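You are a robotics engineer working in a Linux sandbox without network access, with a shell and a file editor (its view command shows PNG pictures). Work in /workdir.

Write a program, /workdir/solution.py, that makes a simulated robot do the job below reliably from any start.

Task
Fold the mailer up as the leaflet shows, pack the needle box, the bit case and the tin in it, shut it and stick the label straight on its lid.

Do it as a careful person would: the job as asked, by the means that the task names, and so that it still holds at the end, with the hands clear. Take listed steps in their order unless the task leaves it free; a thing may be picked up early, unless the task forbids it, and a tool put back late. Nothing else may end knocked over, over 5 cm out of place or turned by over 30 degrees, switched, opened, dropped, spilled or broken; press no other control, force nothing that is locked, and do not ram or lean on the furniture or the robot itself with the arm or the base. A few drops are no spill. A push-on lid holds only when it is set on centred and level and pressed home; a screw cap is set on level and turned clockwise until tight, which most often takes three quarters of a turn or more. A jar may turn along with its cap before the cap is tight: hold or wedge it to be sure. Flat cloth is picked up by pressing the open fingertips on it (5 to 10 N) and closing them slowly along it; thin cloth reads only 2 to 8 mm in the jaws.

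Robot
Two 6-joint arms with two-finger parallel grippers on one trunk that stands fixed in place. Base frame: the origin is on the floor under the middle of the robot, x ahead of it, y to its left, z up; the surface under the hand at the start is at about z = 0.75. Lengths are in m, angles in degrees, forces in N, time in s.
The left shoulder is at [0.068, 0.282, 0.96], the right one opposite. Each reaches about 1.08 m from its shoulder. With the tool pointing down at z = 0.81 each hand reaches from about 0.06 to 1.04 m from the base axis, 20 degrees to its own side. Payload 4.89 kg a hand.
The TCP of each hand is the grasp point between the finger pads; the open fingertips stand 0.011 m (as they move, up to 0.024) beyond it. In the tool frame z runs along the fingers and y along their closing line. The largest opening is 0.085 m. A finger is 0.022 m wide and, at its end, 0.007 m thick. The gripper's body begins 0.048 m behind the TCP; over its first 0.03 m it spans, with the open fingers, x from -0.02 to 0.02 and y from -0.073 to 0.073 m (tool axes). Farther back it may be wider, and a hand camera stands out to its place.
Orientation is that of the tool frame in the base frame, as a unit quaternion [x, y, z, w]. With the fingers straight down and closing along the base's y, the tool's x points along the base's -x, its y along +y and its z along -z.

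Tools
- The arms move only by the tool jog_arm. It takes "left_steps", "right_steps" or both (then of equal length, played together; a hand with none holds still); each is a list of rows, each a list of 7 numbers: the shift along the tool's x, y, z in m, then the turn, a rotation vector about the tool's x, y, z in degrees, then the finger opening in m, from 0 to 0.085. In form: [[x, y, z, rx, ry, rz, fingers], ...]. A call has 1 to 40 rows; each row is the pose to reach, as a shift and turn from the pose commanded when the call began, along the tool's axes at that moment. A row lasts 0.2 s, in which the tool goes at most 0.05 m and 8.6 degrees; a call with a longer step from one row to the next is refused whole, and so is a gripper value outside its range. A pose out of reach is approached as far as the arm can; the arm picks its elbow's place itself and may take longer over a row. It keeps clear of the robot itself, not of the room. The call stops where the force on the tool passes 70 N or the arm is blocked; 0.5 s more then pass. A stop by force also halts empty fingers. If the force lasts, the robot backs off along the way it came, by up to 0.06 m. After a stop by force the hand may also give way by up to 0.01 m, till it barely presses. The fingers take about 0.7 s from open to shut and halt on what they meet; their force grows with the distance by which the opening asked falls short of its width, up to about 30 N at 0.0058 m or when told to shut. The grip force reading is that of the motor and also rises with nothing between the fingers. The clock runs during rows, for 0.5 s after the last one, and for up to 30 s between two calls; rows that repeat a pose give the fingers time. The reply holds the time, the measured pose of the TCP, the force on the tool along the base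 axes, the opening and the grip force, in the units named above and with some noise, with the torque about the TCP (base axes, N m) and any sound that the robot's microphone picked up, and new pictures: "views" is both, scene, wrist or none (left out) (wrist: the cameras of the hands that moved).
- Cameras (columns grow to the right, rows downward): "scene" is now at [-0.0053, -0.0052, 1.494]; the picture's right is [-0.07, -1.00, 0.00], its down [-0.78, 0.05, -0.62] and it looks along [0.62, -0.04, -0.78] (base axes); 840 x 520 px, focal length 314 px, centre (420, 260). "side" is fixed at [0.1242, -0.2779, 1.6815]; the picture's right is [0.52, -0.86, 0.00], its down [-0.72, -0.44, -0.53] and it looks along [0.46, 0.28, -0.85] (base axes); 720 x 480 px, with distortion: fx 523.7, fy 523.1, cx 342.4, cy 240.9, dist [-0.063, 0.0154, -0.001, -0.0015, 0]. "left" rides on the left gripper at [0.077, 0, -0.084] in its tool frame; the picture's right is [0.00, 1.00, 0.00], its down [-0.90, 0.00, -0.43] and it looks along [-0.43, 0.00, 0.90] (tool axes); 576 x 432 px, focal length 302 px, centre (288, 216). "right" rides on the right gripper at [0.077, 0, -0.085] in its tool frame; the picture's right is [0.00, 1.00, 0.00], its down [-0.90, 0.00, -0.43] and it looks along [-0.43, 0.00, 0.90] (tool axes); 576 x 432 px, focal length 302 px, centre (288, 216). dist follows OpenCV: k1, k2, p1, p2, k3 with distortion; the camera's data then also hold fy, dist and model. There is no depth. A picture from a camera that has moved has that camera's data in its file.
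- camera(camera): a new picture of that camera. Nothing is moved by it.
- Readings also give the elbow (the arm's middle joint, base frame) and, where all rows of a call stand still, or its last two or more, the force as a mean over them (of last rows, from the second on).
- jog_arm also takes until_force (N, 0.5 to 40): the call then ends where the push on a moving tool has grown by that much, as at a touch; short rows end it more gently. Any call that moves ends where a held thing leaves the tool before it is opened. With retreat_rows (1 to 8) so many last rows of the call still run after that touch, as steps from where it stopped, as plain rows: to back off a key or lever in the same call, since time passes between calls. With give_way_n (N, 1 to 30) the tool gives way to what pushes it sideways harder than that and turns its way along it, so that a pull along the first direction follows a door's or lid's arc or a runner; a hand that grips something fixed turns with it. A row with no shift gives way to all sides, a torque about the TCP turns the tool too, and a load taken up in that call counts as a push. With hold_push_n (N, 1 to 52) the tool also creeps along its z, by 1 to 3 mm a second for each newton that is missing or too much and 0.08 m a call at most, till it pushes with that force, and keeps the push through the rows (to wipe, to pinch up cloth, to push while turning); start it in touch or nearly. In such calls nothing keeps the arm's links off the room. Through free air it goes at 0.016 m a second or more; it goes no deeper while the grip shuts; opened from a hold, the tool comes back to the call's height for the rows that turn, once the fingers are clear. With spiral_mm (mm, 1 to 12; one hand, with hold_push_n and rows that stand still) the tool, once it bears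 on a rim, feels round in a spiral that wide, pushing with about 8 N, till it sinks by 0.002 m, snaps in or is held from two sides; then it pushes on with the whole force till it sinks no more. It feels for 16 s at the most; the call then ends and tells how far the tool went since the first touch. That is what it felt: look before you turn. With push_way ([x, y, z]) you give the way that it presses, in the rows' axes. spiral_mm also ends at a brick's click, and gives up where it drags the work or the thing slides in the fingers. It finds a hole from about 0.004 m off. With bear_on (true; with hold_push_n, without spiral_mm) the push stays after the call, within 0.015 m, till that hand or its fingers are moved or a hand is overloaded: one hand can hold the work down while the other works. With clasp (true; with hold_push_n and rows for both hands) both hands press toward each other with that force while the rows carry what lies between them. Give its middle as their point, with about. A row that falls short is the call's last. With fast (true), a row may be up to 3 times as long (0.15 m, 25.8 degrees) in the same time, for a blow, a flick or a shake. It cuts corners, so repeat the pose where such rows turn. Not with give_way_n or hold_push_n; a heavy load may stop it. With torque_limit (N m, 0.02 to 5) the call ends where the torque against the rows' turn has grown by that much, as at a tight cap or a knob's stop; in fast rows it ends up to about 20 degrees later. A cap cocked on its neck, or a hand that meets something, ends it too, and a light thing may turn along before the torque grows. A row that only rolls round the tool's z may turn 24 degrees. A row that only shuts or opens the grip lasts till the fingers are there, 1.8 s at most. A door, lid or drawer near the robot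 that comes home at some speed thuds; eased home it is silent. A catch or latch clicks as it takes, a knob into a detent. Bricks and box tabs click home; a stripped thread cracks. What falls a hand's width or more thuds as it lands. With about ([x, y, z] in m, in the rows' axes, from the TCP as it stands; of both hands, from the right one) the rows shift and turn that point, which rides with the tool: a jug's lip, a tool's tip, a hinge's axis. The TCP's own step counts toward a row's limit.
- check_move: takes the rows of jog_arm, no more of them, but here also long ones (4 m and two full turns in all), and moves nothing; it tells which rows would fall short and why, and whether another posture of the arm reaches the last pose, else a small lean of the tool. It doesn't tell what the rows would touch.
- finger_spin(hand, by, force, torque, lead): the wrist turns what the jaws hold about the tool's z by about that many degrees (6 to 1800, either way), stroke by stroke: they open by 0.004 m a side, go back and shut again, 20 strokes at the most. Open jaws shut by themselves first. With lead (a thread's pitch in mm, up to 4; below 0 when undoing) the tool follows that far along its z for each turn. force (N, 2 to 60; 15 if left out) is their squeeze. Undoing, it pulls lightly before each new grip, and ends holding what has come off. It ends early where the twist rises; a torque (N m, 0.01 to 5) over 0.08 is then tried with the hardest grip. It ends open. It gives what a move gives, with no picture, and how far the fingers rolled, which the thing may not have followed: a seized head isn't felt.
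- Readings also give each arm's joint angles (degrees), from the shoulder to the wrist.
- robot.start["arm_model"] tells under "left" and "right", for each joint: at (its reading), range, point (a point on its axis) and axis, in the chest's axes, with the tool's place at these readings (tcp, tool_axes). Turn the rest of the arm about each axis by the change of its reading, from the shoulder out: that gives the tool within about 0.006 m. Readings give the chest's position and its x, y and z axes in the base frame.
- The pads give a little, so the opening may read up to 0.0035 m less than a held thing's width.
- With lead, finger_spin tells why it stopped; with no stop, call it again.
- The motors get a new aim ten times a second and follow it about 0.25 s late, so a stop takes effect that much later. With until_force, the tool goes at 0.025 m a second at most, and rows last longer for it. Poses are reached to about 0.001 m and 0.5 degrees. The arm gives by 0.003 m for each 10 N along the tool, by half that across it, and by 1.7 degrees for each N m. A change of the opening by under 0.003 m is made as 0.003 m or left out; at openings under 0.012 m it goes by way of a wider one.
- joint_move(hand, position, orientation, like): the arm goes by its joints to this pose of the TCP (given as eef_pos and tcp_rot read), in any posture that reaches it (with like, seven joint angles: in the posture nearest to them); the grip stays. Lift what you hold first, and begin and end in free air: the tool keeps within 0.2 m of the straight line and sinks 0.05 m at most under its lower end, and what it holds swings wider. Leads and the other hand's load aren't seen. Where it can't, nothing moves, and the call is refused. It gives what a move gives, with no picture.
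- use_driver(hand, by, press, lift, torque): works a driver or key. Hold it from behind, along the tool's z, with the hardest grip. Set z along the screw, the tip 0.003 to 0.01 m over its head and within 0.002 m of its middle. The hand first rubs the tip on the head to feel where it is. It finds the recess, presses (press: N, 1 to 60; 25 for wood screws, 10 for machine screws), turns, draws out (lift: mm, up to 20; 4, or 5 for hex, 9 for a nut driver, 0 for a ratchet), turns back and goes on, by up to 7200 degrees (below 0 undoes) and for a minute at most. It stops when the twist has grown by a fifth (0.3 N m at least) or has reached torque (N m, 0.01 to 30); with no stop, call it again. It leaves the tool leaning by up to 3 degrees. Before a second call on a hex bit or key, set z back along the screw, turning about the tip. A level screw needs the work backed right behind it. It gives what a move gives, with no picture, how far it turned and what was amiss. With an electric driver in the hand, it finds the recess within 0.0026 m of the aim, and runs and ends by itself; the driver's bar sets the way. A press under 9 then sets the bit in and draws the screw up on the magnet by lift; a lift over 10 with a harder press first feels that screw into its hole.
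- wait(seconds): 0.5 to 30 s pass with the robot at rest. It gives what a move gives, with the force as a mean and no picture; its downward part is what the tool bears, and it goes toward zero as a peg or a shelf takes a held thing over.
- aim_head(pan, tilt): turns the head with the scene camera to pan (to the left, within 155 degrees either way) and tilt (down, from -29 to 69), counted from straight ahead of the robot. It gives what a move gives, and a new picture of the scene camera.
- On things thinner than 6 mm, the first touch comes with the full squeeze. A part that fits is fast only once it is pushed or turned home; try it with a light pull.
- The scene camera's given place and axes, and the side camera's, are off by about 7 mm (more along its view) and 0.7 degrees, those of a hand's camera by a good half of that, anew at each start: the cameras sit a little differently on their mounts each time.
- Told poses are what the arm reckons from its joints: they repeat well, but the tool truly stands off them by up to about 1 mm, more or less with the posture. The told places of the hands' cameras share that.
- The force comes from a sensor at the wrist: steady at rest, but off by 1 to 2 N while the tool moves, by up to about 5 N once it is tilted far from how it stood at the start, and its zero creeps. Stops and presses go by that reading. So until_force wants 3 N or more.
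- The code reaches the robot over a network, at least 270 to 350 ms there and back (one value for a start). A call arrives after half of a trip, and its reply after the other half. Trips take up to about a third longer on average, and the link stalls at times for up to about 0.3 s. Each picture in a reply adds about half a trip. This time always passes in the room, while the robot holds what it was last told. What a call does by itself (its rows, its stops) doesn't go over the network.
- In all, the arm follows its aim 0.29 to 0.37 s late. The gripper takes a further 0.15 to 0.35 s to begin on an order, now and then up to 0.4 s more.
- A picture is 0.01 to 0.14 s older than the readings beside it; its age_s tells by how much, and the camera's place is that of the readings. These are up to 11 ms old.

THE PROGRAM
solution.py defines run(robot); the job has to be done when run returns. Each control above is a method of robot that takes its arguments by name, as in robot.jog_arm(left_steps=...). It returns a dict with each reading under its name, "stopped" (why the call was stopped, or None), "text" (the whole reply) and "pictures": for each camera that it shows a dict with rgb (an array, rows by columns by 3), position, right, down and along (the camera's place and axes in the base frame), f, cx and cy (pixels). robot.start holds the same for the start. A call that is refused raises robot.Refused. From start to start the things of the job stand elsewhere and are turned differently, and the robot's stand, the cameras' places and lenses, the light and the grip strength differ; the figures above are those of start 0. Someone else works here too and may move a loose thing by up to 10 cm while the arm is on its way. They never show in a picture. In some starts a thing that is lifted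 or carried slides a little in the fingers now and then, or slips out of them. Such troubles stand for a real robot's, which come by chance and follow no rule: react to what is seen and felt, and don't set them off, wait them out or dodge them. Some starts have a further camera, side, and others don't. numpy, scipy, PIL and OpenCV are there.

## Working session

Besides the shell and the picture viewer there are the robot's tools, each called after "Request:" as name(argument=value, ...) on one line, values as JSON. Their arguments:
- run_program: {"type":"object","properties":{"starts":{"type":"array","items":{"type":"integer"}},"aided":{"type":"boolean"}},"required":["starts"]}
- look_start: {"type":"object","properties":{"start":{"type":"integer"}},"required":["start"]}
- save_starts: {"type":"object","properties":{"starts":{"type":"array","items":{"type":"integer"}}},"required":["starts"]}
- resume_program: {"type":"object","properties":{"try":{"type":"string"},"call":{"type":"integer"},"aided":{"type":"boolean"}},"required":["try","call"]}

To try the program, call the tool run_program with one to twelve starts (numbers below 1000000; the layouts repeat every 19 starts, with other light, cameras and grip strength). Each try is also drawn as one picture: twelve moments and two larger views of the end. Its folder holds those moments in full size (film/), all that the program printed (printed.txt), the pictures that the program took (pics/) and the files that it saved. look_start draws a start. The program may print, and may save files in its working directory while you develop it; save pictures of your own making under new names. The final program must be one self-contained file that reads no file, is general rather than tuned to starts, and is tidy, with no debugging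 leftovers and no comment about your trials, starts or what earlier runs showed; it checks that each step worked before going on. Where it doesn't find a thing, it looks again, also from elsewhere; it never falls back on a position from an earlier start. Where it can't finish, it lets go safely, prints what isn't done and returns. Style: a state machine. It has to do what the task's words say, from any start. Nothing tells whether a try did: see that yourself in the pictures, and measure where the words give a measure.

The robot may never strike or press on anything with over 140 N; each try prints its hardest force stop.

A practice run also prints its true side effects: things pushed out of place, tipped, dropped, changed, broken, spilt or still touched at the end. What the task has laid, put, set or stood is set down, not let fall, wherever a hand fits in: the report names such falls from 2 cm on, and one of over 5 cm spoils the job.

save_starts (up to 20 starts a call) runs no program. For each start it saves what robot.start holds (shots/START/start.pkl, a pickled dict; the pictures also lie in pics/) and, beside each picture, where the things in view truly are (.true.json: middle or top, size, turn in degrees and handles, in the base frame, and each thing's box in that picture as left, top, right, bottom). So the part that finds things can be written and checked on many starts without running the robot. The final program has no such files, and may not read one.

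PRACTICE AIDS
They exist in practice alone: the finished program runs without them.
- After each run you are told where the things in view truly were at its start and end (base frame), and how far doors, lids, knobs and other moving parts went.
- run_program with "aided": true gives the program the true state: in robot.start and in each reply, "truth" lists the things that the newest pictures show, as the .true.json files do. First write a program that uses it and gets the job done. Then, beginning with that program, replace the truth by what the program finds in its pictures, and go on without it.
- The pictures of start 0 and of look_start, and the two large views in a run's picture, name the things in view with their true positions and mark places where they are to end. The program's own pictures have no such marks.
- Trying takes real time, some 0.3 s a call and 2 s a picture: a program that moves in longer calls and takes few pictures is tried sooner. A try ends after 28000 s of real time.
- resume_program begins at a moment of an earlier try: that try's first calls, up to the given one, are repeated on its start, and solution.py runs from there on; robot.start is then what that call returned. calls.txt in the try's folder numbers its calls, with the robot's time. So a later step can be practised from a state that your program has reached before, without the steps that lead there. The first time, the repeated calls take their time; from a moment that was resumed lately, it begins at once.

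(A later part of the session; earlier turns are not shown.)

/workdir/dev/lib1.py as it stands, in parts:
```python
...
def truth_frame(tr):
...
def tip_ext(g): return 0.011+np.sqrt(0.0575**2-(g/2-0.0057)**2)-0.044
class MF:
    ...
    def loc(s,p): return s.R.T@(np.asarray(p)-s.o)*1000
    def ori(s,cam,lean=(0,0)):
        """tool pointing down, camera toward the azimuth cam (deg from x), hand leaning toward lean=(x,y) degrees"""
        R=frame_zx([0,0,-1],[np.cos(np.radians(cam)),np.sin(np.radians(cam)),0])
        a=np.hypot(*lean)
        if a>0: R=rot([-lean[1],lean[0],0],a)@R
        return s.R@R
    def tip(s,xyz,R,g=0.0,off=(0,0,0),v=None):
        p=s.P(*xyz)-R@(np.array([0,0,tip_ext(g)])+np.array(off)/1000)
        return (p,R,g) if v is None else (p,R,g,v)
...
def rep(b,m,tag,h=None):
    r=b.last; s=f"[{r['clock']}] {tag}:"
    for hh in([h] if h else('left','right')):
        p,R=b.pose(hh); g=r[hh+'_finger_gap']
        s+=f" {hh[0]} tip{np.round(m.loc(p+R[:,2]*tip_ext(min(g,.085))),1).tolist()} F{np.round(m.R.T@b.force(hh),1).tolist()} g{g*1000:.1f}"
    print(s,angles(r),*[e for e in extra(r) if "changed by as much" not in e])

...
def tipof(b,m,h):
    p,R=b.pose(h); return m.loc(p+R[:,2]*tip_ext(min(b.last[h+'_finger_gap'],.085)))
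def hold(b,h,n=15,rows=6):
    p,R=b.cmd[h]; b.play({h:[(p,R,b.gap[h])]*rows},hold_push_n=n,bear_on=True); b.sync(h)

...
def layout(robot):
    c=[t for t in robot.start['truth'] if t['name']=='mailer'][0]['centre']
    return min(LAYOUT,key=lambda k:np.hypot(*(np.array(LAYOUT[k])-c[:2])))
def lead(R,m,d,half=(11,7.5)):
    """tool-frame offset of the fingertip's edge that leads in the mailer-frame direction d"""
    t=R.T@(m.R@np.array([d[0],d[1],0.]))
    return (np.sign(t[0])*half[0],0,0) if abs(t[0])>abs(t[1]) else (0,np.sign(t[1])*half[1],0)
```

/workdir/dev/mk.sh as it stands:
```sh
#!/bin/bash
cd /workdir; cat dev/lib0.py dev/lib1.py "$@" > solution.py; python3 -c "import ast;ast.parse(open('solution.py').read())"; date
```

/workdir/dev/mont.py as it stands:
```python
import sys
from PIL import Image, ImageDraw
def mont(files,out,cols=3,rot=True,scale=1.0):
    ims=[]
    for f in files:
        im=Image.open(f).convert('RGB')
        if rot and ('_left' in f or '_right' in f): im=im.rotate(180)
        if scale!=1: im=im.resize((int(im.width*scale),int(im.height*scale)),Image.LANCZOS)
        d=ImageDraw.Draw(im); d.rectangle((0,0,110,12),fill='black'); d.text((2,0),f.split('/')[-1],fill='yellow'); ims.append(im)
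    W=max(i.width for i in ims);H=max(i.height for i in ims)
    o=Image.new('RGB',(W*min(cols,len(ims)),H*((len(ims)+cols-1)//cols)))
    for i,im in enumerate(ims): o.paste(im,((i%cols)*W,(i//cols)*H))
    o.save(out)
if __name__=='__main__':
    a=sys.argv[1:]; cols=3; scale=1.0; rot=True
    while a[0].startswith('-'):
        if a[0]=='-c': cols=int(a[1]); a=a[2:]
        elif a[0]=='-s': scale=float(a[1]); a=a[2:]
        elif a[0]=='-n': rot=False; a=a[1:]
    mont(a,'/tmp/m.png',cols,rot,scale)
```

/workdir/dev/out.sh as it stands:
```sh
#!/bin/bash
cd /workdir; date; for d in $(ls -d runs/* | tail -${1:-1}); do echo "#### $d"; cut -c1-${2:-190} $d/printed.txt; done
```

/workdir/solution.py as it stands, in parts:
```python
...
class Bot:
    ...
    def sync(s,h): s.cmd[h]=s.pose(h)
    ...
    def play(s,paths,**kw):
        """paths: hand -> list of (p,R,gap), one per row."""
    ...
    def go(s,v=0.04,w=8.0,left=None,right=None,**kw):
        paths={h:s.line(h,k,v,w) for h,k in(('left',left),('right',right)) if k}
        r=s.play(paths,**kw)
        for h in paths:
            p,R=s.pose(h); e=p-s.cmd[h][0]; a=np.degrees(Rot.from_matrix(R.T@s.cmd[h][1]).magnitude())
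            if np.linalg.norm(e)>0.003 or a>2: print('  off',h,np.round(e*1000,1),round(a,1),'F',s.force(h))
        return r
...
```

Request:
run_program(starts=[4,16,15,12,5,10], aided=true)

```text
start 4: the program ran to its end; ended at 19 s after 9 calls; force stops 0; side effects: sk box is still touched; picture: runs/005_start4/film.png
truly, at the start (base frame, m): mailer middle [0.556, -0.055, 0.752], turned -92.0 degrees; needle box middle [0.53, 0.261, 0.759], turned 130.0 degrees; mailer inside top [0.56, -0.055, 0.753], turned -92.0 degrees; bit case middle [0.663, 0.202, 0.758], turned 38.0 degrees; tin middle [0.766, 0.273, 0.758], turned 42.0 degrees; label middle [0.564, -0.394, 0.826], turned -69.0 degrees; mailer left inner wall middle [0.564, 0.151, 0.752], turned to -0.0 degrees (shut 90.0, open 0.0); mailer left wall top middle [0.562, 0.115, 0.752], turned to -0.0 degrees (shut 90.0, open 0.0); mailer left outer wall middle [0.561, 0.077, 0.752], turned to 0.0 degrees (shut 90.0, open 0.0); label feeder middle [0.621, -0.372, 0.787], turned -69.0 degrees; mailer left back ear middle [0.647, 0.06, 0.752], turned to -0.0 degrees (shut 90.0, open 0.0); mailer right back ear middle [0.638, -0.177, 0.752], turned to -0.0 degrees (shut 90.0, open 0.0); mailer right wall top middle [0.549, -0.225, 0.752], turned to -0.0 degrees (shut 90.0, open 0.0); mailer right inner wall middle [0.548, -0.261, 0.752], turned to -0.0 degrees (shut 90.0, open 0.0); mailer right outer wall middle [0.551, -0.187, 0.752], turned to 0.0 degrees (shut 90.0, open 0.0); mailer left front ear middle [0.474, 0.067, 0.752], turned to 0.0 degrees (shut 90.0, open 0.0)
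truly, at the end (base frame, m): mailer middle [0.556, -0.055, 0.751], turned -92.0 degrees; needle box middle [0.53, 0.261, 0.759], turned 130.0 degrees; mailer inside top [0.56, -0.055, 0.753], turned -92.0 degrees; bit case middle [0.663, 0.202, 0.758], turned 38.0 degrees; tin middle [0.766, 0.273, 0.758], turned 42.0 degrees; label middle [0.564, -0.394, 0.826], turned -69.0 degrees; mailer back wall middle [0.644, -0.058, 0.752], turned to 0.1 degrees (shut 90.0, open 0.0); mailer front wall middle [0.468, -0.052, 0.752], turned to 0.4 degrees (shut 90.0, open 0.0); mailer right back ear middle [0.638, -0.177, 0.752], turned to 0.0 degrees (shut 90.0, open 0.0); mailer right outer wall middle [0.551, -0.188, 0.752], turned to 0.0 degrees (shut 90.0, open 0.0); mailer right front ear middle [0.465, -0.171, 0.752], turned to 0.0 degrees (shut 90.0, open 0.0); mailer lid middle [0.73, -0.062, 0.752], turned to -0.0 degrees (shut 90.0, open 0.0); mailer right wall top middle [0.55, -0.225, 0.752], turned to -0.0 degrees (shut 90.0, open 0.0); mailer left back ear middle [0.647, 0.06, 0.752], turned to 0.0 degrees (shut 90.0, open 0.0); mailer left front ear middle [0.474, 0.067, 0.752], turned to -0.0 degrees (shut 90.0, open 0.0); mailer right lid wing middle [0.726, -0.174, 0.752], turned to 0.0 degrees (shut 90.0, open 0.0)
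truly, parts that move: mailer left inner wall turns from 90 (shut) to 0 (open) degrees: -0 at the start, -0 to -0 on the way, -0 at the end; mailer left wall top turns from 90 (shut) to 0 (open) degrees: -0 at the start, -0 to -0 on the way, -0 at the end; mailer left outer wall turns from 90 (shut) to 0 (open) degrees: 0 at the start, 0 to 0 on the way, 0 at the end; mailer left back ear turns from 90 (shut) to 0 (open) degrees: -0 at the start, -0 to -0 on the way, 0 at the end; mailer right back ear turns from 90 (shut) to 0 (open) degrees: -0 at the start, -0 to -0 on the way, 0 at the end; mailer right wall top turns from 90 (shut) to 0 (open) degrees: -0 at the start, -0 to -0 on the way, -0 at the end; mailer right inner wall turns from 90 (shut) to 0 (open) degrees: -0 at the start, -0 to -0 on the way, -0 at the end; mailer right outer wall turns from 90 (shut) to 0 (open) degrees: 0 at the start, 0 to 0 on the way, 0 at the end
[5.9] hold: l tip[25.0, 34.5, 3.8] F[-2.3, -2.6, 25.0] g63.1 M[0.556, -0.055, 0.751] -92.0 t0
[8.5] table: r tip[24.9, -139.7, -0.6] F[-0.2, 0.2, 0.9] g0.0 M[0.556, -0.055, 0.751] -92.0 t0
[10.5] pre: r tip[24.7, -132.9, -0.1] F[-0.2, -5.1, 1.2] g0.0 M[0.556, -0.055, 0.751] -92.0 t0
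[12.1] 3: r tip[24.8, -132.8, 2.5] F[-0.9, -4.0, -1.0] g0.0 M[0.556, -0.055, 0.751] -92.0 t0 FW=2
[13.5] 6: r tip[24.8, -132.7, 5.6] F[-1.4, -6.0, -1.1] g0.0 M[0.556, -0.055, 0.752] -92.0 t0 FW=4
[15.2] 12: r tip[24.7, -129.0, 14.1] F[0.2, 0.3, -0.1] g0.0 M[0.556, -0.055, 0.751] -92.0 t0
[17.0] 24: r tip[25.2, -124.8, 27.3] F[-0.2, 0.4, 0.1] g0.0 M[0.556, -0.055, 0.751] -92.0 t0
[18.2] off: l tip[25.1, 34.7, 3.8] F[-2.2, -1.9, 24.8] g63.1 r tip[24.7, -144.6, 27.9] F[0.1, 0.4, -0.2] g0.0 M[0.556, -0.055, 0.751] -92.0 t0

start 16: the program ran to its end; ended at 20 s after 9 calls; force stops 0; side effects: sk box is still touched; picture: runs/005_start16/film.png
truly, at the start (base frame, m): mailer middle [0.54, -0.085, 0.752], turned -95.0 degrees; needle box middle [0.489, 0.248, 0.759], turned -67.0 degrees; mailer inside top [0.544, -0.085, 0.753], turned -95.0 degrees; bit case middle [0.656, 0.175, 0.758], turned 102.0 degrees; tin middle [0.678, 0.311, 0.758], turned 72.0 degrees; label middle [0.654, -0.323, 0.826], turned -89.0 degrees; mailer right outer wall middle [0.528, -0.217, 0.752], turned to 0.0 degrees (shut 90.0, open 0.0); mailer right wall top middle [0.525, -0.254, 0.752], turned to -0.0 degrees (shut 90.0, open 0.0); mailer right inner wall middle [0.522, -0.291, 0.752], turned to -0.0 degrees (shut 90.0, open 0.0); mailer right front ear middle [0.443, -0.196, 0.752], turned to 0.0 degrees (shut 90.0, open 0.0); mailer right back ear middle [0.616, -0.211, 0.752], turned to -0.0 degrees (shut 90.0, open 0.0); mailer front wall middle [0.453, -0.077, 0.752], turned to -0.0 degrees (shut 90.0, open 0.0); mailer back wall middle [0.628, -0.093, 0.752], turned to 0.0 degrees (shut 90.0, open 0.0); label feeder middle [0.715, -0.322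, 0.787], turned -89.0 degrees; mailer right lid wing middle [0.704, -0.212, 0.751], turned to 0.0 degrees (shut 90.0, open 0.0); mailer lid middle [0.714, -0.1, 0.751], turned to 0.0 degrees (shut 90.0, open 0.0)
truly, at the end (base frame, m): mailer middle [0.54, -0.085, 0.751], turned -95.0 degrees; needle box middle [0.489, 0.248, 0.759], turned -67.0 degrees; mailer inside top [0.544, -0.085, 0.753], turned -95.0 degrees; bit case middle [0.656, 0.175, 0.758], turned 102.0 degrees; tin middle [0.678, 0.311, 0.758], turned 72.0 degrees; label middle [0.654, -0.323, 0.826], turned -89.0 degrees; mailer back wall middle [0.628, -0.093, 0.751], turned to 0.0 degrees (shut 90.0, open 0.0); mailer front wall middle [0.453, -0.077, 0.752], turned to -0.0 degrees (shut 90.0, open 0.0); mailer right back ear middle [0.616, -0.211, 0.751], turned to 0.0 degrees (shut 90.0, open 0.0); mailer right front ear middle [0.443, -0.196, 0.752], turned to 0.0 degrees (shut 90.0, open 0.0); mailer right outer wall middle [0.528, -0.217, 0.751], turned to 0.0 degrees (shut 90.0, open 0.0); mailer lid middle [0.714, -0.1, 0.752], turned to -0.0 degrees (shut 90.0, open 0.0); mailer right wall top middle [0.525, -0.254, 0.752], turned to -0.0 degrees (shut 90.0, open 0.0); mailer left back ear middle [0.637, 0.026, 0.752], turned to 0.0 degrees (shut 90.0, open 0.0); mailer left front ear middle [0.464, 0.041, 0.752], turned to -0.0 degrees (shut 90.0, open 0.0); mailer right lid wing middle [0.704, -0.212, 0.752], turned to 0.0 degrees (shut 90.0, open 0.0)
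truly, parts that move: mailer right outer wall turns from 90 (shut) to 0 (open) degrees: 0 at the start, 0 to 0 on the way, 0 at the end; mailer right wall top turns from 90 (shut) to 0 (open) degrees: -0 at the start, -0 to -0 on the way, -0 at the end; mailer right inner wall turns from 90 (shut) to 0 (open) degrees: -0 at the start, -0 to -0 on the way, -0 at the end; mailer right front ear turns from 90 (shut) to 0 (open) degrees: 0 at the start, 0 to 0 on the way, 0 at the end; mailer right back ear turns from 90 (shut) to 0 (open) degrees: -0 at the start, -0 to -0 on the way, 0 at the end; mailer front wall turns from 90 (shut) to 0 (open) degrees: -0 at the start, -0 to -0 on the way, -0 at the end; mailer back wall turns from 90 (shut) to 0 (open) degrees: 0 at the start, 0 to 0 on the way, 0 at the end; mailer right lid wing turns from 90 (shut) to 0 (open) degrees: 0 at the start, 0 to 0 on the way, 0 at the end
[7.7] hold: l tip[25.8, 35.1, 3.9] F[-1.3, -1.7, 25.8] g62.0 M[0.54, -0.085, 0.751] -95.0 t0
[9.9] table: r tip[24.2, -108.5, 2.7] F[-1.1, -0.6, 0.4] g39.9 M[0.54, -0.085, 0.751] -95.0 t0
[11.9] pre: r tip[25.0, -99.6, 3.0] F[-0.3, -0.8, 0.0] g39.9 M[0.54, -0.085, 0.751] -95.0 t0
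[13.5] 3: r tip[24.7, -99.4, 6.9] F[-0.1, 0.3, 0.1] g39.9 M[0.54, -0.085, 0.751] -95.0 t0
[14.8] 6: r tip[24.5, -98.9, 10.4] F[0.1, -0.4, -0.4] g39.9 M[0.54, -0.085, 0.751] -95.0 t0
[16.4] 12: r tip[25.4, -98.3, 17.0] F[-0.1, -0.7, 0.1] g39.9 M[0.54, -0.085, 0.751] -95.0 t0
[18.1] 24: r tip[25.0, -96.0, 27.8] F[0.1, -6.1, -7.3] g39.3 M[0.54, -0.085, 0.751] -95.0 t0
  off right [ 2.2 -0.6  2.9] 0.3 F [-0.4  0.8 -0.2]
[19.4] off: l tip[25.5, 35.0, 3.8] F[-1.1, -1.8, 24.9] g61.7 r tip[25.3, -113.7, 30.8] F[-0.8, -0.5, -0.2] g39.9 M[0.54, -0.085, 0.751] -95.0 t0

start 15: the program ran to its end; ended at 20 s after 9 calls; force stops 0; side effects: sk box is still touched; picture: runs/005_start15/film.png
truly, at the start (base frame, m): mailer middle [0.632, -0.062, 0.752], turned -87.0 degrees; needle box middle [0.61, 0.32, 0.759], turned -118.0 degrees; mailer inside top [0.636, -0.061, 0.753], turned -87.0 degrees; bit case middle [0.772, 0.245, 0.758], turned 95.0 degrees; tin middle [0.741, 0.143, 0.758], turned 146.0 degrees; label middle [0.805, -0.351, 0.826], turned -92.0 degrees; mailer right inner wall middle [0.645, -0.268, 0.752], turned to -0.0 degrees (shut 90.0, open 0.0); mailer right wall top middle [0.643, -0.231, 0.752], turned to -0.0 degrees (shut 90.0, open 0.0); mailer right outer wall middle [0.641, -0.194, 0.752], turned to 0.0 degrees (shut 90.0, open 0.0); mailer right front ear middle [0.553, -0.185, 0.752], turned to 0.0 degrees (shut 90.0, open 0.0); mailer right back ear middle [0.726, -0.175, 0.752], turned to -0.0 degrees (shut 90.0, open 0.0); mailer left inner wall middle [0.62, 0.145, 0.752], turned to -0.0 degrees (shut 90.0, open 0.0); mailer front wall middle [0.545, -0.067, 0.752], turned to -0.0 degrees (shut 90.0, open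 0.0); mailer left wall top middle [0.622, 0.108, 0.752], turned to -0.0 degrees (shut 90.0, open 0.0); mailer right lid wing middle [0.813, -0.163, 0.751], turned to 0.0 degrees (shut 90.0, open 0.0); mailer back wall middle [0.72, -0.056, 0.752], turned to 0.0 degrees (shut 90.0, open 0.0)
truly, at the end (base frame, m): mailer middle [0.633, -0.062, 0.751], turned -86.0 degrees; needle box middle [0.61, 0.32, 0.759], turned -118.0 degrees; mailer inside top [0.637, -0.061, 0.753], turned -86.0 degrees; bit case middle [0.772, 0.245, 0.758], turned 95.0 degrees; tin middle [0.741, 0.143, 0.758], turned 146.0 degrees; label middle [0.805, -0.351, 0.826], turned -92.0 degrees; mailer back wall middle [0.721, -0.056, 0.751], turned to 0.0 degrees (shut 90.0, open 0.0); mailer front wall middle [0.545, -0.067, 0.752], turned to -0.0 degrees (shut 90.0, open 0.0); mailer right back ear middle [0.726, -0.175, 0.752], turned to 0.0 degrees (shut 90.0, open 0.0); mailer right outer wall middle [0.641, -0.194, 0.752], turned to 0.2 degrees (shut 90.0, open 0.0); mailer right front ear middle [0.553, -0.186, 0.752], turned to 0.0 degrees (shut 90.0, open 0.0); mailer lid middle [0.807, -0.051, 0.752], turned to 0.2 degrees (shut 90.0, open 0.0); mailer right wall top middle [0.643, -0.231, 0.752], turned to -0.0 degrees (shut 90.0, open 0.0); mailer left back ear middle [0.712, 0.062, 0.752], turned to 0.0 degrees (shut 90.0, open 0.0); mailer left front ear middle [0.539, 0.052, 0.752], turned to 0.0 degrees (shut 90.0, open 0.0); mailer right lid wing middle [0.813, -0.163, 0.752], turned to -0.0 degrees (shut 90.0, open 0.0)
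truly, parts that move: mailer right inner wall turns from 90 (shut) to 0 (open) degrees: -0 at the start, -0 to -0 on the way, -0 at the end; mailer right wall top turns from 90 (shut) to 0 (open) degrees: -0 at the start, -0 to -0 on the way, -0 at the end; mailer right outer wall turns from 90 (shut) to 0 (open) degrees: 0 at the start, 0 to 0.7 on the way, 0.2 at the end; mailer right front ear turns from 90 (shut) to 0 (open) degrees: 0 at the start, 0 to 0 on the way, 0 at the end; mailer right back ear turns from 90 (shut) to 0 (open) degrees: -0 at the start, -0 to -0 on the way, 0 at the end; mailer left inner wall turns from 90 (shut) to 0 (open) degrees: -0 at the start, -0 to -0 on the way, -0 at the end; mailer front wall turns from 90 (shut) to 0 (open) degrees: -0 at the start, -0 to 10.5 on the way, -0 at the end; mailer left wall top turns from 90 (shut) to 0 (open) degrees: -0 at the start, -0 to -0 on the way, -0 at the end
[7.3] hold: l tip[25.5, 34.8, 3.3] F[-2.6, -1.6, 26.2] g63.2 M[0.632, -0.062, 0.751] -87.0 t0
[10.0] table: r tip[24.7, -136.1, -0.6] F[0.2, -0.1, 0.1] g0.0 M[0.632, -0.062, 0.751] -87.0 t0
[11.9] pre: r tip[24.5, -128.1, -0.9] F[0.2, -3.3, -0.4] g0.0 M[0.632, -0.062, 0.751] -87.0 t0
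[13.5] 3: r tip[24.7, -128.2, 3.0] F[0.3, -2.5, -1.6] g0.0 M[0.632, -0.062, 0.752] -87.0 t0 FW=3
[14.8] 6: r tip[24.5, -127.6, 5.7] F[0.3, -3.7, -1.9] g0.0 M[0.632, -0.062, 0.752] -87.0 t0 FW=5
[16.4] 12: r tip[24.5, -126.8, 12.7] F[0.1, -4.2, -1.4] g0.0 M[0.633, -0.062, 0.753] -87.0 t2 FW=7 BW=2
[18.2] 24: r tip[24.7, -124.2, 26.5] F[0.6, -8.1, -1.3] g0.0 M[0.633, -0.062, 0.756] -87.0 t5 FW=10 BW=5 ROW=1
[19.3] off: l tip[25.5, 35.0, 3.3] F[-2.3, -1.4, 25.4] g63.2 r tip[24.7, -141.1, 27.3] F[-0.1, 0.5, 0.5] g0.0 M[0.633, -0.062, 0.751] -86.0 t0

start 12: the program ran to its end; ended at 15 s after 6 calls; force stops 0; side effects: sk box is still touched; picture: runs/005_start12/film.png
truly, at the start (base frame, m): mailer middle [0.521, 0.069, 0.752], turned -82.0 degrees; needle box middle [0.41, 0.445, 0.759], turned -46.0 degrees; mailer inside top [0.525, 0.07, 0.753], turned -82.0 degrees; bit case middle [0.696, 0.316, 0.758], turned -15.0 degrees; tin middle [0.658, 0.397, 0.758], turned 58.0 degrees; label middle [0.633, -0.272, 0.826], turned -91.0 degrees; mailer right outer wall middle [0.54, -0.062, 0.752], turned to 0.0 degrees (shut 90.0, open 0.0); mailer right wall top middle [0.545, -0.099, 0.752], turned to -0.0 degrees (shut 90.0, open 0.0); mailer right back ear middle [0.624, -0.036, 0.752], turned to -0.0 degrees (shut 90.0, open 0.0); mailer left inner wall middle [0.491, 0.273, 0.752], turned to -0.0 degrees (shut 90.0, open 0.0); mailer right inner wall middle [0.551, -0.135, 0.752], turned to -0.0 degrees (shut 90.0, open 0.0); mailer right front ear middle [0.452, -0.061, 0.752], turned to 0.0 degrees (shut 90.0, open 0.0); mailer left wall top middle [0.496, 0.237, 0.752], turned to -0.0 degrees (shut 90.0, open 0.0); mailer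 back wall middle [0.608, 0.082, 0.752], turned to 0.0 degrees (shut 90.0, open 0.0); mailer right lid wing middle [0.709, -0.017, 0.751], turned to 0.0 degrees (shut 90.0, open 0.0); mailer left back ear middle [0.589, 0.199, 0.752], turned to -0.0 degrees (shut 90.0, open 0.0)
truly, at the end (base frame, m): mailer middle [0.521, 0.069, 0.751], turned -82.0 degrees; needle box middle [0.41, 0.445, 0.759], turned -46.0 degrees; mailer inside top [0.525, 0.07, 0.753], turned -82.0 degrees; bit case middle [0.696, 0.316, 0.758], turned -15.0 degrees; tin middle [0.658, 0.397, 0.758], turned 58.0 degrees; label middle [0.633, -0.272, 0.826], turned -91.0 degrees; mailer back wall middle [0.608, 0.082, 0.752], turned to 0.1 degrees (shut 90.0, open 0.0); mailer front wall middle [0.434, 0.056, 0.752], turned to -0.0 degrees (shut 90.0, open 0.0); mailer right back ear middle [0.624, -0.036, 0.752], turned to 0.1 degrees (shut 90.0, open 0.0); mailer right outer wall middle [0.54, -0.062, 0.752], turned to 0.4 degrees (shut 90.0, open 0.0); mailer right front ear middle [0.452, -0.061, 0.752], turned to -0.0 degrees (shut 90.0, open 0.0); mailer lid middle [0.694, 0.094, 0.752], turned to 0.2 degrees (shut 90.0, open 0.0); mailer right wall top middle [0.546, -0.099, 0.752], turned to -0.0 degrees (shut 90.0, open 0.0); mailer left back ear middle [0.589, 0.199, 0.752], turned to 0.0 degrees (shut 90.0, open 0.0); mailer left front ear middle [0.418, 0.174, 0.752], turned to -0.0 degrees (shut 90.0, open 0.0); mailer right lid wing middle [0.71, -0.017, 0.752], turned to 0.0 degrees (shut 90.0, open 0.0)
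truly, parts that move: mailer right outer wall turns from 90 (shut) to 0 (open) degrees: 0 at the start, 0 to 0.4 on the way, 0.4 at the end; mailer right wall top turns from 90 (shut) to 0 (open) degrees: -0 at the start, -0 to -0 on the way, -0 at the end; mailer right back ear turns from 90 (shut) to 0 (open) degrees: -0 at the start, -0 to 0.1 on the way, 0.1 at the end; mailer left inner wall turns from 90 (shut) to 0 (open) degrees: -0 at the start, -0 to -0 on the way, -0 at the end; mailer right inner wall turns from 90 (shut) to 0 (open) degrees: -0 at the start, -0 to -0 on the way, -0 at the end; mailer right front ear turns from 90 (shut) to 0 (open) degrees: 0 at the start, 0 to 0 on the way, -0 at the end; mailer left wall top turns from 90 (shut) to 0 (open) degrees: -0 at the start, -0 to -0 on the way, -0 at the end; mailer back wall turns from 90 (shut) to 0 (open) degrees: 0 at the start, 0 to 2.8 on the way, 0.1 at the end
[6.4] hold: l tip[25.5, 35.1, 3.5] F[-0.1, -0.7, 24.4] g61.9 M[0.521, 0.069, 0.751] -82.0 t0
[8.8] table: r tip[25.2, -139.5, -0.1] F[-0.0, -0.1, 0.0] g0.0 M[0.521, 0.069, 0.751] -82.0 t0
[10.3] pre: r tip[25.5, -135.5, 0.1] F[0.3, -0.0, -0.5] g0.0 M[0.521, 0.069, 0.751] -82.0 t0
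[13.6] 15: r tip[25.1, -131.8, 16.5] F[0.0, -6.8, -1.4] g0.0 M[0.521, 0.069, 0.754] -82.0 t3 FW=7 BW=3
[14.7] off: l tip[25.4, 35.3, 3.5] F[-0.2, -0.3, 23.8] g61.9 r tip[25.3, -148.8, 17.4] F[0.2, 0.6, -0.1] g0.0 M[0.521, 0.069, 0.751] -82.0 t0

start 5: the program ran to its end; ended at 20 s after 9 calls; force stops 0; side effects: sk box is still touched; picture: runs/005_start5/film.png
truly, at the start (base frame, m): mailer middle [0.612, 0.031, 0.752], turned -99.0 degrees; needle box middle [0.771, 0.245, 0.759], turned -131.0 degrees; mailer inside top [0.616, 0.03, 0.753], turned -99.0 degrees; bit case middle [0.559, 0.278, 0.758], turned -16.0 degrees; tin middle [0.497, 0.196, 0.758], turned 141.0 degrees; label middle [0.511, -0.314, 0.826], turned -120.0 degrees; mailer right inner wall middle [0.58, -0.173, 0.752], turned to -0.0 degrees (shut 90.0, open 0.0); mailer right wall top middle [0.586, -0.137, 0.752], turned to -0.0 degrees (shut 90.0, open 0.0); label feeder middle [0.564, -0.344, 0.787], turned -120.0 degrees; mailer right outer wall middle [0.592, -0.1, 0.752], turned to 0.0 degrees (shut 90.0, open 0.0); mailer right back ear middle [0.679, -0.1, 0.752], turned to -0.0 degrees (shut 90.0, open 0.0); mailer right front ear middle [0.508, -0.073, 0.752], turned to 0.0 degrees (shut 90.0, open 0.0); mailer right lid wing middle [0.767, -0.107, 0.751], turned to 0.0 degrees (shut 90.0, open 0.0); mailer left inner wall middle [0.643, 0.235, 0.752], turned to -0.0 degrees (shut 90.0, open 0.0); mailer back wall middle [0.699, 0.017, 0.752], turned to 0.0 degrees (shut 90.0, open 0.0); mailer front wall middle [0.525, 0.044, 0.752], turned to -0.0 degrees (shut 90.0, open 0.0)
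truly, at the end (base frame, m): mailer middle [0.612, 0.031, 0.751], turned -99.0 degrees; needle box middle [0.771, 0.245, 0.759], turned -131.0 degrees; mailer inside top [0.616, 0.03, 0.753], turned -99.0 degrees; bit case middle [0.559, 0.278, 0.758], turned -16.0 degrees; tin middle [0.497, 0.196, 0.758], turned 141.0 degrees; label middle [0.511, -0.314, 0.826], turned -120.0 degrees; mailer back wall middle [0.699, 0.017, 0.751], turned to 0.0 degrees (shut 90.0, open 0.0); mailer front wall middle [0.525, 0.044, 0.752], turned to 0.7 degrees (shut 90.0, open 0.0); mailer right back ear middle [0.679, -0.1, 0.752], turned to 0.0 degrees (shut 90.0, open 0.0); mailer right front ear middle [0.508, -0.073, 0.752], turned to -0.0 degrees (shut 90.0, open 0.0); mailer right outer wall middle [0.592, -0.1, 0.752], turned to 0.0 degrees (shut 90.0, open 0.0); mailer lid middle [0.784, 0.004, 0.752], turned to -0.0 degrees (shut 90.0, open 0.0); mailer right wall top middle [0.586, -0.137, 0.752], turned to -0.0 degrees (shut 90.0, open 0.0); mailer left back ear middle [0.716, 0.135, 0.752], turned to 0.0 degrees (shut 90.0, open 0.0); mailer left front ear middle [0.544, 0.162, 0.752], turned to -0.0 degrees (shut 90.0, open 0.0); mailer left outer wall middle [0.632, 0.162, 0.752], turned to 0.0 degrees (shut 90.0, open 0.0)
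truly, parts that move: mailer right inner wall turns from 90 (shut) to 0 (open) degrees: -0 at the start, -0 to -0 on the way, -0 at the end; mailer right wall top turns from 90 (shut) to 0 (open) degrees: -0 at the start, -0 to -0 on the way, -0 at the end; mailer right outer wall turns from 90 (shut) to 0 (open) degrees: 0 at the start, 0 to 0 on the way, 0 at the end; mailer right back ear turns from 90 (shut) to 0 (open) degrees: -0 at the start, -0 to -0 on the way, 0 at the end; mailer right front ear turns from 90 (shut) to 0 (open) degrees: 0 at the start, 0 to 0 on the way, -0 at the end; mailer right lid wing turns from 90 (shut) to 0 (open) degrees: 0 at the start, 0 to 0 on the way, 0 at the end; mailer left inner wall turns from 90 (shut) to 0 (open) degrees: -0 at the start, -0 to -0 on the way, -0 at the end; mailer back wall turns from 90 (shut) to 0 (open) degrees: 0 at the start, 0 to 0 on the way, 0 at the end
[7.3] hold: l tip[25.4, 34.2, 3.5] F[-1.4, -3.3, 26.3] g62.7 M[0.612, 0.031, 0.751] -99.0 t0
[10.1] table: r tip[24.7, -109.1, 2.7] F[-0.1, 0.2, 0.0] g39.9 M[0.612, 0.031, 0.751] -99.0 t0
[12.2] pre: r tip[24.5, -100.8, 2.7] F[-0.6, -2.4, -0.3] g40.8 M[0.612, 0.031, 0.751] -99.0 t0
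[13.8] 3: r tip[24.6, -100.7, 6.3] F[-0.2, -3.2, -1.8] g40.8 M[0.612, 0.031, 0.752] -99.0 t0 FW=3
[15.3] 6: r tip[24.7, -99.8, 9.6] F[0.5, 0.2, -0.6] g39.9 M[0.612, 0.031, 0.751] -99.0 t0 FW=1
[16.9] 12: r tip[24.8, -98.4, 16.8] F[-0.2, -0.2, -1.1] g40.5 M[0.612, 0.031, 0.751] -99.0 t0 FW=1
[18.8] 24: r tip[24.9, -94.5, 30.5] F[-1.0, -0.8, -0.1] g39.9 M[0.612, 0.031, 0.751] -99.0 t0 FW=1
[20.0] off: l tip[25.3, 34.3, 3.5] F[-1.4, -3.2, 25.9] g62.7 r tip[24.5, -113.8, 30.8] F[0.2, 0.0, 0.3] g39.9 M[0.612, 0.031, 0.751] -99.0 t0 FW=1

start 10: the program ran to its end; ended at 19 s after 9 calls; force stops 0; side effects: sk box is still touched; picture: runs/005_start10/film.png
truly, at the start (base frame, m): mailer middle [0.515, -0.089, 0.752], turned -97.0 degrees; needle box middle [0.399, 0.326, 0.759], turned 15.0 degrees; mailer inside top [0.519, -0.09, 0.753], turned -97.0 degrees; bit case middle [0.519, 0.242, 0.758], turned -130.0 degrees; tin middle [0.618, 0.368, 0.758], turned 10.0 degrees; label middle [0.552, -0.329, 0.826], turned -100.0 degrees; mailer right lid wing middle [0.674, -0.222, 0.751], turned to 0.0 degrees (shut 90.0, open 0.0); mailer lid middle [0.688, -0.111, 0.751], turned to 0.0 degrees (shut 90.0, open 0.0); mailer right back ear middle [0.586, -0.218, 0.752], turned to -0.0 degrees (shut 90.0, open 0.0); mailer tuck flap middle [0.77, -0.121, 0.751], turned to 0.0 degrees (shut 90.0, open 0.0); label feeder middle [0.613, -0.34, 0.787], turned -100.0 degrees; mailer back wall middle [0.602, -0.1, 0.752], turned to 0.0 degrees (shut 90.0, open 0.0); mailer left lid wing middle [0.701, 0.001, 0.751], turned to 0.0 degrees (shut 90.0, open 0.0); mailer right outer wall middle [0.498, -0.221, 0.752], turned to 0.0 degrees (shut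 90.0, open 0.0); mailer right wall top middle [0.494, -0.258, 0.752], turned to -0.0 degrees (shut 90.0, open 0.0); mailer leaflet middle [0.915, -0.021, 0.883], turned -95.0 degrees
truly, at the end (base frame, m): mailer middle [0.514, -0.089, 0.751], turned -97.0 degrees; needle box middle [0.399, 0.326, 0.759], turned 15.0 degrees; mailer inside top [0.518, -0.09, 0.753], turned -97.0 degrees; bit case middle [0.519, 0.242, 0.758], turned -130.0 degrees; tin middle [0.618, 0.368, 0.758], turned 10.0 degrees; label middle [0.552, -0.329, 0.826], turned -100.0 degrees; mailer back wall middle [0.602, -0.1, 0.751], turned to 0.0 degrees (shut 90.0, open 0.0); mailer front wall middle [0.427, -0.079, 0.752], turned to -0.0 degrees (shut 90.0, open 0.0); mailer right back ear middle [0.586, -0.218, 0.751], turned to 0.0 degrees (shut 90.0, open 0.0); mailer right outer wall middle [0.498, -0.221, 0.751], turned to 0.0 degrees (shut 90.0, open 0.0); mailer right front ear middle [0.414, -0.197, 0.752], turned to 0.0 degrees (shut 90.0, open 0.0); mailer lid middle [0.687, -0.111, 0.752], turned to -0.0 degrees (shut 90.0, open 0.0); mailer left back ear middle [0.615, 0.018, 0.752], turned to 0.0 degrees (shut 90.0, open 0.0); mailer right wall top middle [0.494, -0.258, 0.752], turned to -0.0 degrees (shut 90.0, open 0.0); mailer right lid wing middle [0.674, -0.222, 0.752], turned to 0.0 degrees (shut 90.0, open 0.0); mailer left front ear middle [0.443, 0.039, 0.752], turned to -0.0 degrees (shut 90.0, open 0.0)
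truly, parts that move: mailer right lid wing turns from 90 (shut) to 0 (open) degrees: 0 at the start, 0 to 0 on the way, 0 at the end; mailer lid turns from 90 (shut) to 0 (open) degrees: 0 at the start, 0 to 0 on the way, -0 at the end; mailer right back ear turns from 90 (shut) to 0 (open) degrees: -0 at the start, -0 to -0 on the way, 0 at the end; mailer tuck flap turns from 90 (shut) to 0 (open) degrees: 0 at the start, 0 to 0 on the way, 0 at the end; mailer back wall turns from 90 (shut) to 0 (open) degrees: 0 at the start, 0 to 0 on the way, 0 at the end; mailer left lid wing turns from 90 (shut) to 0 (open) degrees: 0 at the start, 0 to 0 on the way, 0 at the end; mailer right outer wall turns from 90 (shut) to 0 (open) degrees: 0 at the start, 0 to 0 on the way, 0 at the end; mailer right wall top turns from 90 (shut) to 0 (open) degrees: -0 at the start, -0 to -0 on the way, -0 at the end
[6.4] hold: l tip[24.7, 35.2, 5.8] F[-0.2, 8.6, 23.7] g62.7 M[0.515, -0.089, 0.751] -97.0 t0
[8.9] table: r tip[25.7, -138.9, 2.6] F[0.8, -0.2, 1.4] g0.0 M[0.514, -0.089, 0.751] -97.0 t0
[10.9] pre: r tip[25.4, -133.4, 2.8] F[0.6, -7.9, 1.6] g0.0 M[0.514, -0.089, 0.751] -97.0 t0
[12.5] 3: r tip[25.0, -130.2, 6.3] F[0.8, -0.1, 0.5] g0.0 M[0.514, -0.089, 0.751] -97.0 t0
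[13.9] 6: r tip[24.9, -129.9, 9.7] F[0.2, 0.2, 0.4] g0.0 M[0.514, -0.089, 0.751] -97.0 t0
[15.5] 12: r tip[25.3, -128.5, 17.0] F[-0.0, 0.3, 0.0] g0.0 M[0.514, -0.089, 0.751] -97.0 t0
[17.3] 24: r tip[25.6, -124.5, 30.9] F[0.6, 0.3, -0.1] g0.0 M[0.514, -0.089, 0.751] -97.0 t0
[18.5] off: l tip[24.7, 34.9, 5.9] F[-0.2, 7.4, 23.5] g63.1 r tip[25.7, -144.5, 30.7] F[0.5, 0.2, 0.8] g0.0 M[0.514, -0.089, 0.751] -97.0 t0
```

```bash
/workdir/dev/out.sh 6
```

```text
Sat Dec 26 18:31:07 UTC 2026
#### runs/005_start10
[6.4] hold: l tip[24.7, 35.2, 5.8] F[-0.2, 8.6, 23.7] g62.7 M[0.515, -0.089, 0.751] -97.0 t0
[8.9] table: r tip[25.7, -138.9, 2.6] F[0.8, -0.2, 1.4] g0.0 M[0.514, -0.089, 0.751] -97.0 t0
[10.9] pre: r tip[25.4, -133.4, 2.8] F[0.6, -7.9, 1.6] g0.0 M[0.514, -0.089, 0.751] -97.0 t0
[12.5] 3: r tip[25.0, -130.2, 6.3] F[0.8, -0.1, 0.5] g0.0 M[0.514, -0.089, 0.751] -97.0 t0
[13.9] 6: r tip[24.9, -129.9, 9.7] F[0.2, 0.2, 0.4] g0.0 M[0.514, -0.089, 0.751] -97.0 t0
[15.5] 12: r tip[25.3, -128.5, 17.0] F[-0.0, 0.3, 0.0] g0.0 M[0.514, -0.089, 0.751] -97.0 t0
[17.3] 24: r tip[25.6, -124.5, 30.9] F[0.6, 0.3, -0.1] g0.0 M[0.514, -0.089, 0.751] -97.0 t0
[18.5] off: l tip[24.7, 34.9, 5.9] F[-0.2, 7.4, 23.5] g63.1 r tip[25.7, -144.5, 30.7] F[0.5, 0.2, 0.8] g0.0 M[0.514, -0.089, 0.751] -97.0 t0
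#### runs/005_start12
[6.4] hold: l tip[25.5, 35.1, 3.5] F[-0.1, -0.7, 24.4] g61.9 M[0.521, 0.069, 0.751] -82.0 t0
[8.8] table: r tip[25.2, -139.5, -0.1] F[-0.0, -0.1, 0.0] g0.0 M[0.521, 0.069, 0.751] -82.0 t0
[10.3] pre: r tip[25.5, -135.5, 0.1] F[0.3, -0.0, -0.5] g0.0 M[0.521, 0.069, 0.751] -82.0 t0
[13.6] 15: r tip[25.1, -131.8, 16.5] F[0.0, -6.8, -1.4] g0.0 M[0.521, 0.069, 0.754] -82.0 t3 FW=7 BW=3
[14.7] off: l tip[25.4, 35.3, 3.5] F[-0.2, -0.3, 23.8] g61.9 r tip[25.3, -148.8, 17.4] F[0.2, 0.6, -0.1] g0.0 M[0.521, 0.069, 0.751] -82.0 t0
#### runs/005_start15
[7.3] hold: l tip[25.5, 34.8, 3.3] F[-2.6, -1.6, 26.2] g63.2 M[0.632, -0.062, 0.751] -87.0 t0
[10.0] table: r tip[24.7, -136.1, -0.6] F[0.2, -0.1, 0.1] g0.0 M[0.632, -0.062, 0.751] -87.0 t0
[11.9] pre: r tip[24.5, -128.1, -0.9] F[0.2, -3.3, -0.4] g0.0 M[0.632, -0.062, 0.751] -87.0 t0
[13.5] 3: r tip[24.7, -128.2, 3.0] F[0.3, -2.5, -1.6] g0.0 M[0.632, -0.062, 0.752] -87.0 t0 FW=3
[14.8] 6: r tip[24.5, -127.6, 5.7] F[0.3, -3.7, -1.9] g0.0 M[0.632, -0.062, 0.752] -87.0 t0 FW=5
[16.4] 12: r tip[24.5, -126.8, 12.7] F[0.1, -4.2, -1.4] g0.0 M[0.633, -0.062, 0.753] -87.0 t2 FW=7 BW=2
[18.2] 24: r tip[24.7, -124.2, 26.5] F[0.6, -8.1, -1.3] g0.0 M[0.633, -0.062, 0.756] -87.0 t5 FW=10 BW=5 ROW=1
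[19.3] off: l tip[25.5, 35.0, 3.3] F[-2.3, -1.4, 25.4] g63.2 r tip[24.7, -141.1, 27.3] F[-0.1, 0.5, 0.5] g0.0 M[0.633, -0.062, 0.751] -86.0 t0
#### runs/005_start16
[7.7] hold: l tip[25.8, 35.1, 3.9] F[-1.3, -1.7, 25.8] g62.0 M[0.54, -0.085, 0.751] -95.0 t0
[9.9] table: r tip[24.2, -108.5, 2.7] F[-1.1, -0.6, 0.4] g39.9 M[0.54, -0.085, 0.751] -95.0 t0
[11.9] pre: r tip[25.0, -99.6, 3.0] F[-0.3, -0.8, 0.0] g39.9 M[0.54, -0.085, 0.751] -95.0 t0
[13.5] 3: r tip[24.7, -99.4, 6.9] F[-0.1, 0.3, 0.1] g39.9 M[0.54, -0.085, 0.751] -95.0 t0
[14.8] 6: r tip[24.5, -98.9, 10.4] F[0.1, -0.4, -0.4] g39.9 M[0.54, -0.085, 0.751] -95.0 t0
[16.4] 12: r tip[25.4, -98.3, 17.0] F[-0.1, -0.7, 0.1] g39.9 M[0.54, -0.085, 0.751] -95.0 t0
[18.1] 24: r tip[25.0, -96.0, 27.8] F[0.1, -6.1, -7.3] g39.3 M[0.54, -0.085, 0.751] -95.0 t0
  off right [ 2.2 -0.6  2.9] 0.3 F [-0.4  0.8 -0.2]
[19.4] off: l tip[25.5, 35.0, 3.8] F[-1.1, -1.8, 24.9] g61.7 r tip[25.3, -113.7, 30.8] F[-0.8, -0.5, -0.2] g39.9 M[0.54, -0.085, 0.751] -95.0 t0
#### runs/005_start4
[5.9] hold: l tip[25.0, 34.5, 3.8] F[-2.3, -2.6, 25.0] g63.1 M[0.556, -0.055, 0.751] -92.0 t0
[8.5] table: r tip[24.9, -139.7, -0.6] F[-0.2, 0.2, 0.9] g0.0 M[0.556, -0.055, 0.751] -92.0 t0
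[10.5] pre: r tip[24.7, -132.9, -0.1] F[-0.2, -5.1, 1.2] g0.0 M[0.556, -0.055, 0.751] -92.0 t0
[12.1] 3: r tip[24.8, -132.8, 2.5] F[-0.9, -4.0, -1.0] g0.0 M[0.556, -0.055, 0.751] -92.0 t0 FW=2
[13.5] 6: r tip[24.8, -132.7, 5.6] F[-1.4, -6.0, -1.1] g0.0 M[0.556, -0.055, 0.752] -92.0 t0 FW=4
[15.2] 12: r tip[24.7, -129.0, 14.1] F[0.2, 0.3, -0.1] g0.0 M[0.556, -0.055, 0.751] -92.0 t0
[17.0] 24: r tip[25.2, -124.8, 27.3] F[-0.2, 0.4, 0.1] g0.0 M[0.556, -0.055, 0.751] -92.0 t0
[18.2] off: l tip[25.1, 34.7, 3.8] F[-2.2, -1.9, 24.8] g63.1 r tip[24.7, -144.6, 27.9] F[0.1, 0.4, -0.2] g0.0 M[0.556, -0.055, 0.751] -92.0 t0
#### runs/005_start5
[7.3] hold: l tip[25.4, 34.2, 3.5] F[-1.4, -3.3, 26.3] g62.7 M[0.612, 0.031, 0.751] -99.0 t0
[10.1] table: r tip[24.7, -109.1, 2.7] F[-0.1, 0.2, 0.0] g39.9 M[0.612, 0.031, 0.751] -99.0 t0
[12.2] pre: r tip[24.5, -100.8, 2.7] F[-0.6, -2.4, -0.3] g40.8 M[0.612, 0.031, 0.751] -99.0 t0
[13.8] 3: r tip[24.6, -100.7, 6.3] F[-0.2, -3.2, -1.8] g40.8 M[0.612, 0.031, 0.752] -99.0 t0 FW=3
[15.3] 6: r tip[24.7, -99.8, 9.6] F[0.5, 0.2, -0.6] g39.9 M[0.612, 0.031, 0.751] -99.0 t0 FW=1
[16.9] 12: r tip[24.8, -98.4, 16.8] F[-0.2, -0.2, -1.1] g40.5 M[0.612, 0.031, 0.751] -99.0 t0 FW=1
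[18.8] 24: r tip[24.9, -94.5, 30.5] F[-1.0, -0.8, -0.1] g39.9 M[0.612, 0.031, 0.751] -99.0 t0 FW=1
[20.0] off: l tip[25.3, 34.3, 3.5] F[-1.4, -3.2, 25.9] g62.7 r tip[24.5, -113.8, 30.8] F[0.2, 0.0, 0.3] g39.9 M[0.612, 0.031, 0.751] -99.0 t0 FW=1
```

```bash
cd /workdir
cat >> dev/lib1.py <<'E'
import builtins
def print(*a):
    with open('log.txt','a') as f: builtins.print(*a,file=f)
def az(d): return np.degrees(np.arctan2(d[1],d[0]))
class Hinge:
    """hinge point c (x,y), outward direction d of the flat panel"""
    def __init__(s,m,c,d,cam): s.m=m; s.c=np.array([c[0],c[1],0.]); s.d=np.array([d[0],d[1],0.]); s.cam=cam
    def pose(s,u,z,lean=0,v=None):
        R=s.m.ori(s.cam,tuple(s.d[:2]*lean))
        return s.m.tip(s.c+s.d*u+[0,0,z],R,0,lead(R,s.m,-s.d),v)
    def polar(s,r,a,lean=0,v=None): return s.pose(r*np.cos(np.radians(a))+1.5*np.sin(np.radians(a)),1.5-1.5*np.cos(np.radians(a))+r*np.sin(np.radians(a)),lean,v)
def edge_lift(b,h,H,L,top,lean=0,shrink=0,pre=1.5,step=3):
    m=H.m
    b.go(**{h:[H.pose(L+5,60),H.pose(L+5,4)]},views='scene')
    b.go(**{h:[H.pose(L+5,-5)]},v=0.001,until_force=3); b.sync(h); z0=tipof(b,m,h)[2]
    b.go(**{h:[H.pose(L-8,z0+0.2)]},v=0.001,until_force=5); rep(b,m,'edge',h); b.sync(h)
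    p,R=b.cmd[h]; u=(m.loc(p+R@(np.array([0,0,tip_ext(0)])+np.array(lead(R,m,-H.d))/1000))-H.c)@H.d
    print('  edge at',round(u,1),'z0',round(z0,1))
    r=u-pre
    b.play({h:[H.pose(r,z0)]*2})
    rep(b,m,'pre',h)
    A=[1,2.5]+list(np.arange(5,top+.1,step))
    for ch in(A[:6],A[6:11],A[11:]):
        if ch: b.play({h:[H.polar(r-shrink*(max(0,a-20)/30)**2,a,min(lean,a*0.8)) for a in ch]}); rep(b,m,f'arc {ch[-1]}',h)
E
sed -i 's#\$d/printed.txt#$d/log.txt; tail -5 $d/printed.txt#' dev/out.sh
cat > dev/e2.py <<'E'
def run(robot):
    b=Bot(robot); k=layout(robot)
    m=MF(*truth_frame(robot.start['truth']))
    def holder(x,y,lean,first=False):
        RL=m.ori(180,lean)
        if not first:
            p,R=b.pose('left'); b.sync('left'); b.go(left=[(p+[0,0,0.012],R,0)])
        b.go(left=([m.tip((x,y,120),RL)] if first else [])+[m.tip((x,y,15),RL),m.tip((x,y,8),RL)]); hold(b,'left',30); rep(b,m,'hold','left')
    def release(H,r,a,lean):
        b.go(right=[H.polar(r,x,lean) for x in np.arange(a-8,max(a-60,5),-8)]+[H.pose(85,25,lean)],views='scene'); rep(b,m,'released','right')
    def push(H,r,a,lean=10):
        b.go(right=[H.pose(80,10,lean)]+[H.polar(r,x,lean) for x in np.arange(14,a+.1,6)]+[H.polar(r,a,lean)]*2,views='scene'); rep(b,m,f'pushed {a}','right')
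        release(H,r,a,lean)
    if k in(4,16):
        H=Hinge(m,(25,-54),(0,-1),-90)
        b.go(right=[H.pose(100,200)])
        holder(25,0,(-20,12),True)
        if k==4:
            edge_lift(b,'right',H,68.5,62,25,8); release(H,75,62,25)
        else:
            edge_lift(b,'right',H,68.5,50); b.go(right=[H.pose(80,50)],views='scene'); rep(b,m,'released','right')
            b.last=robot.wait(seconds=5); rep(b,m,'5 s later','right')
        push(H,50,70); push(H,50,90)
        holder(-20,35,(-25,20))
        push(H,50,110); push(H,50,130)
        b.last=robot.wait(seconds=10); rep(b,m,'10 s later','right')
    if k==12:
        H=Hinge(m,(173,0),(1,0),0)
        b.go(right=[H.pose(100,200)])
        holder(125,0,(-25,0),True)
        edge_lift(b,'right',H,66.5,62,25,8); release(H,75,62,25)
        push(H,50,70); push(H,50,90); push(H,50,110)
        b.last=robot.wait(seconds=10); rep(b,m,'10 s later','right')
    if k==15:
        H=Hinge(m,(95,-85),(1,0),0)
        b.go(right=[H.pose(100,200)])
        holder(45,-85,(-25,0),True)
        edge_lift(b,'right',H,49,62,25,6); release(H,55,62,25)
        push(H,38,70); push(H,38,90); push(H,38,110)
        b.last=robot.wait(seconds=10); rep(b,m,'10 s later','right')
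E
dev/mk.sh dev/e2.py
```

```text
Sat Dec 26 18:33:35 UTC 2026
```

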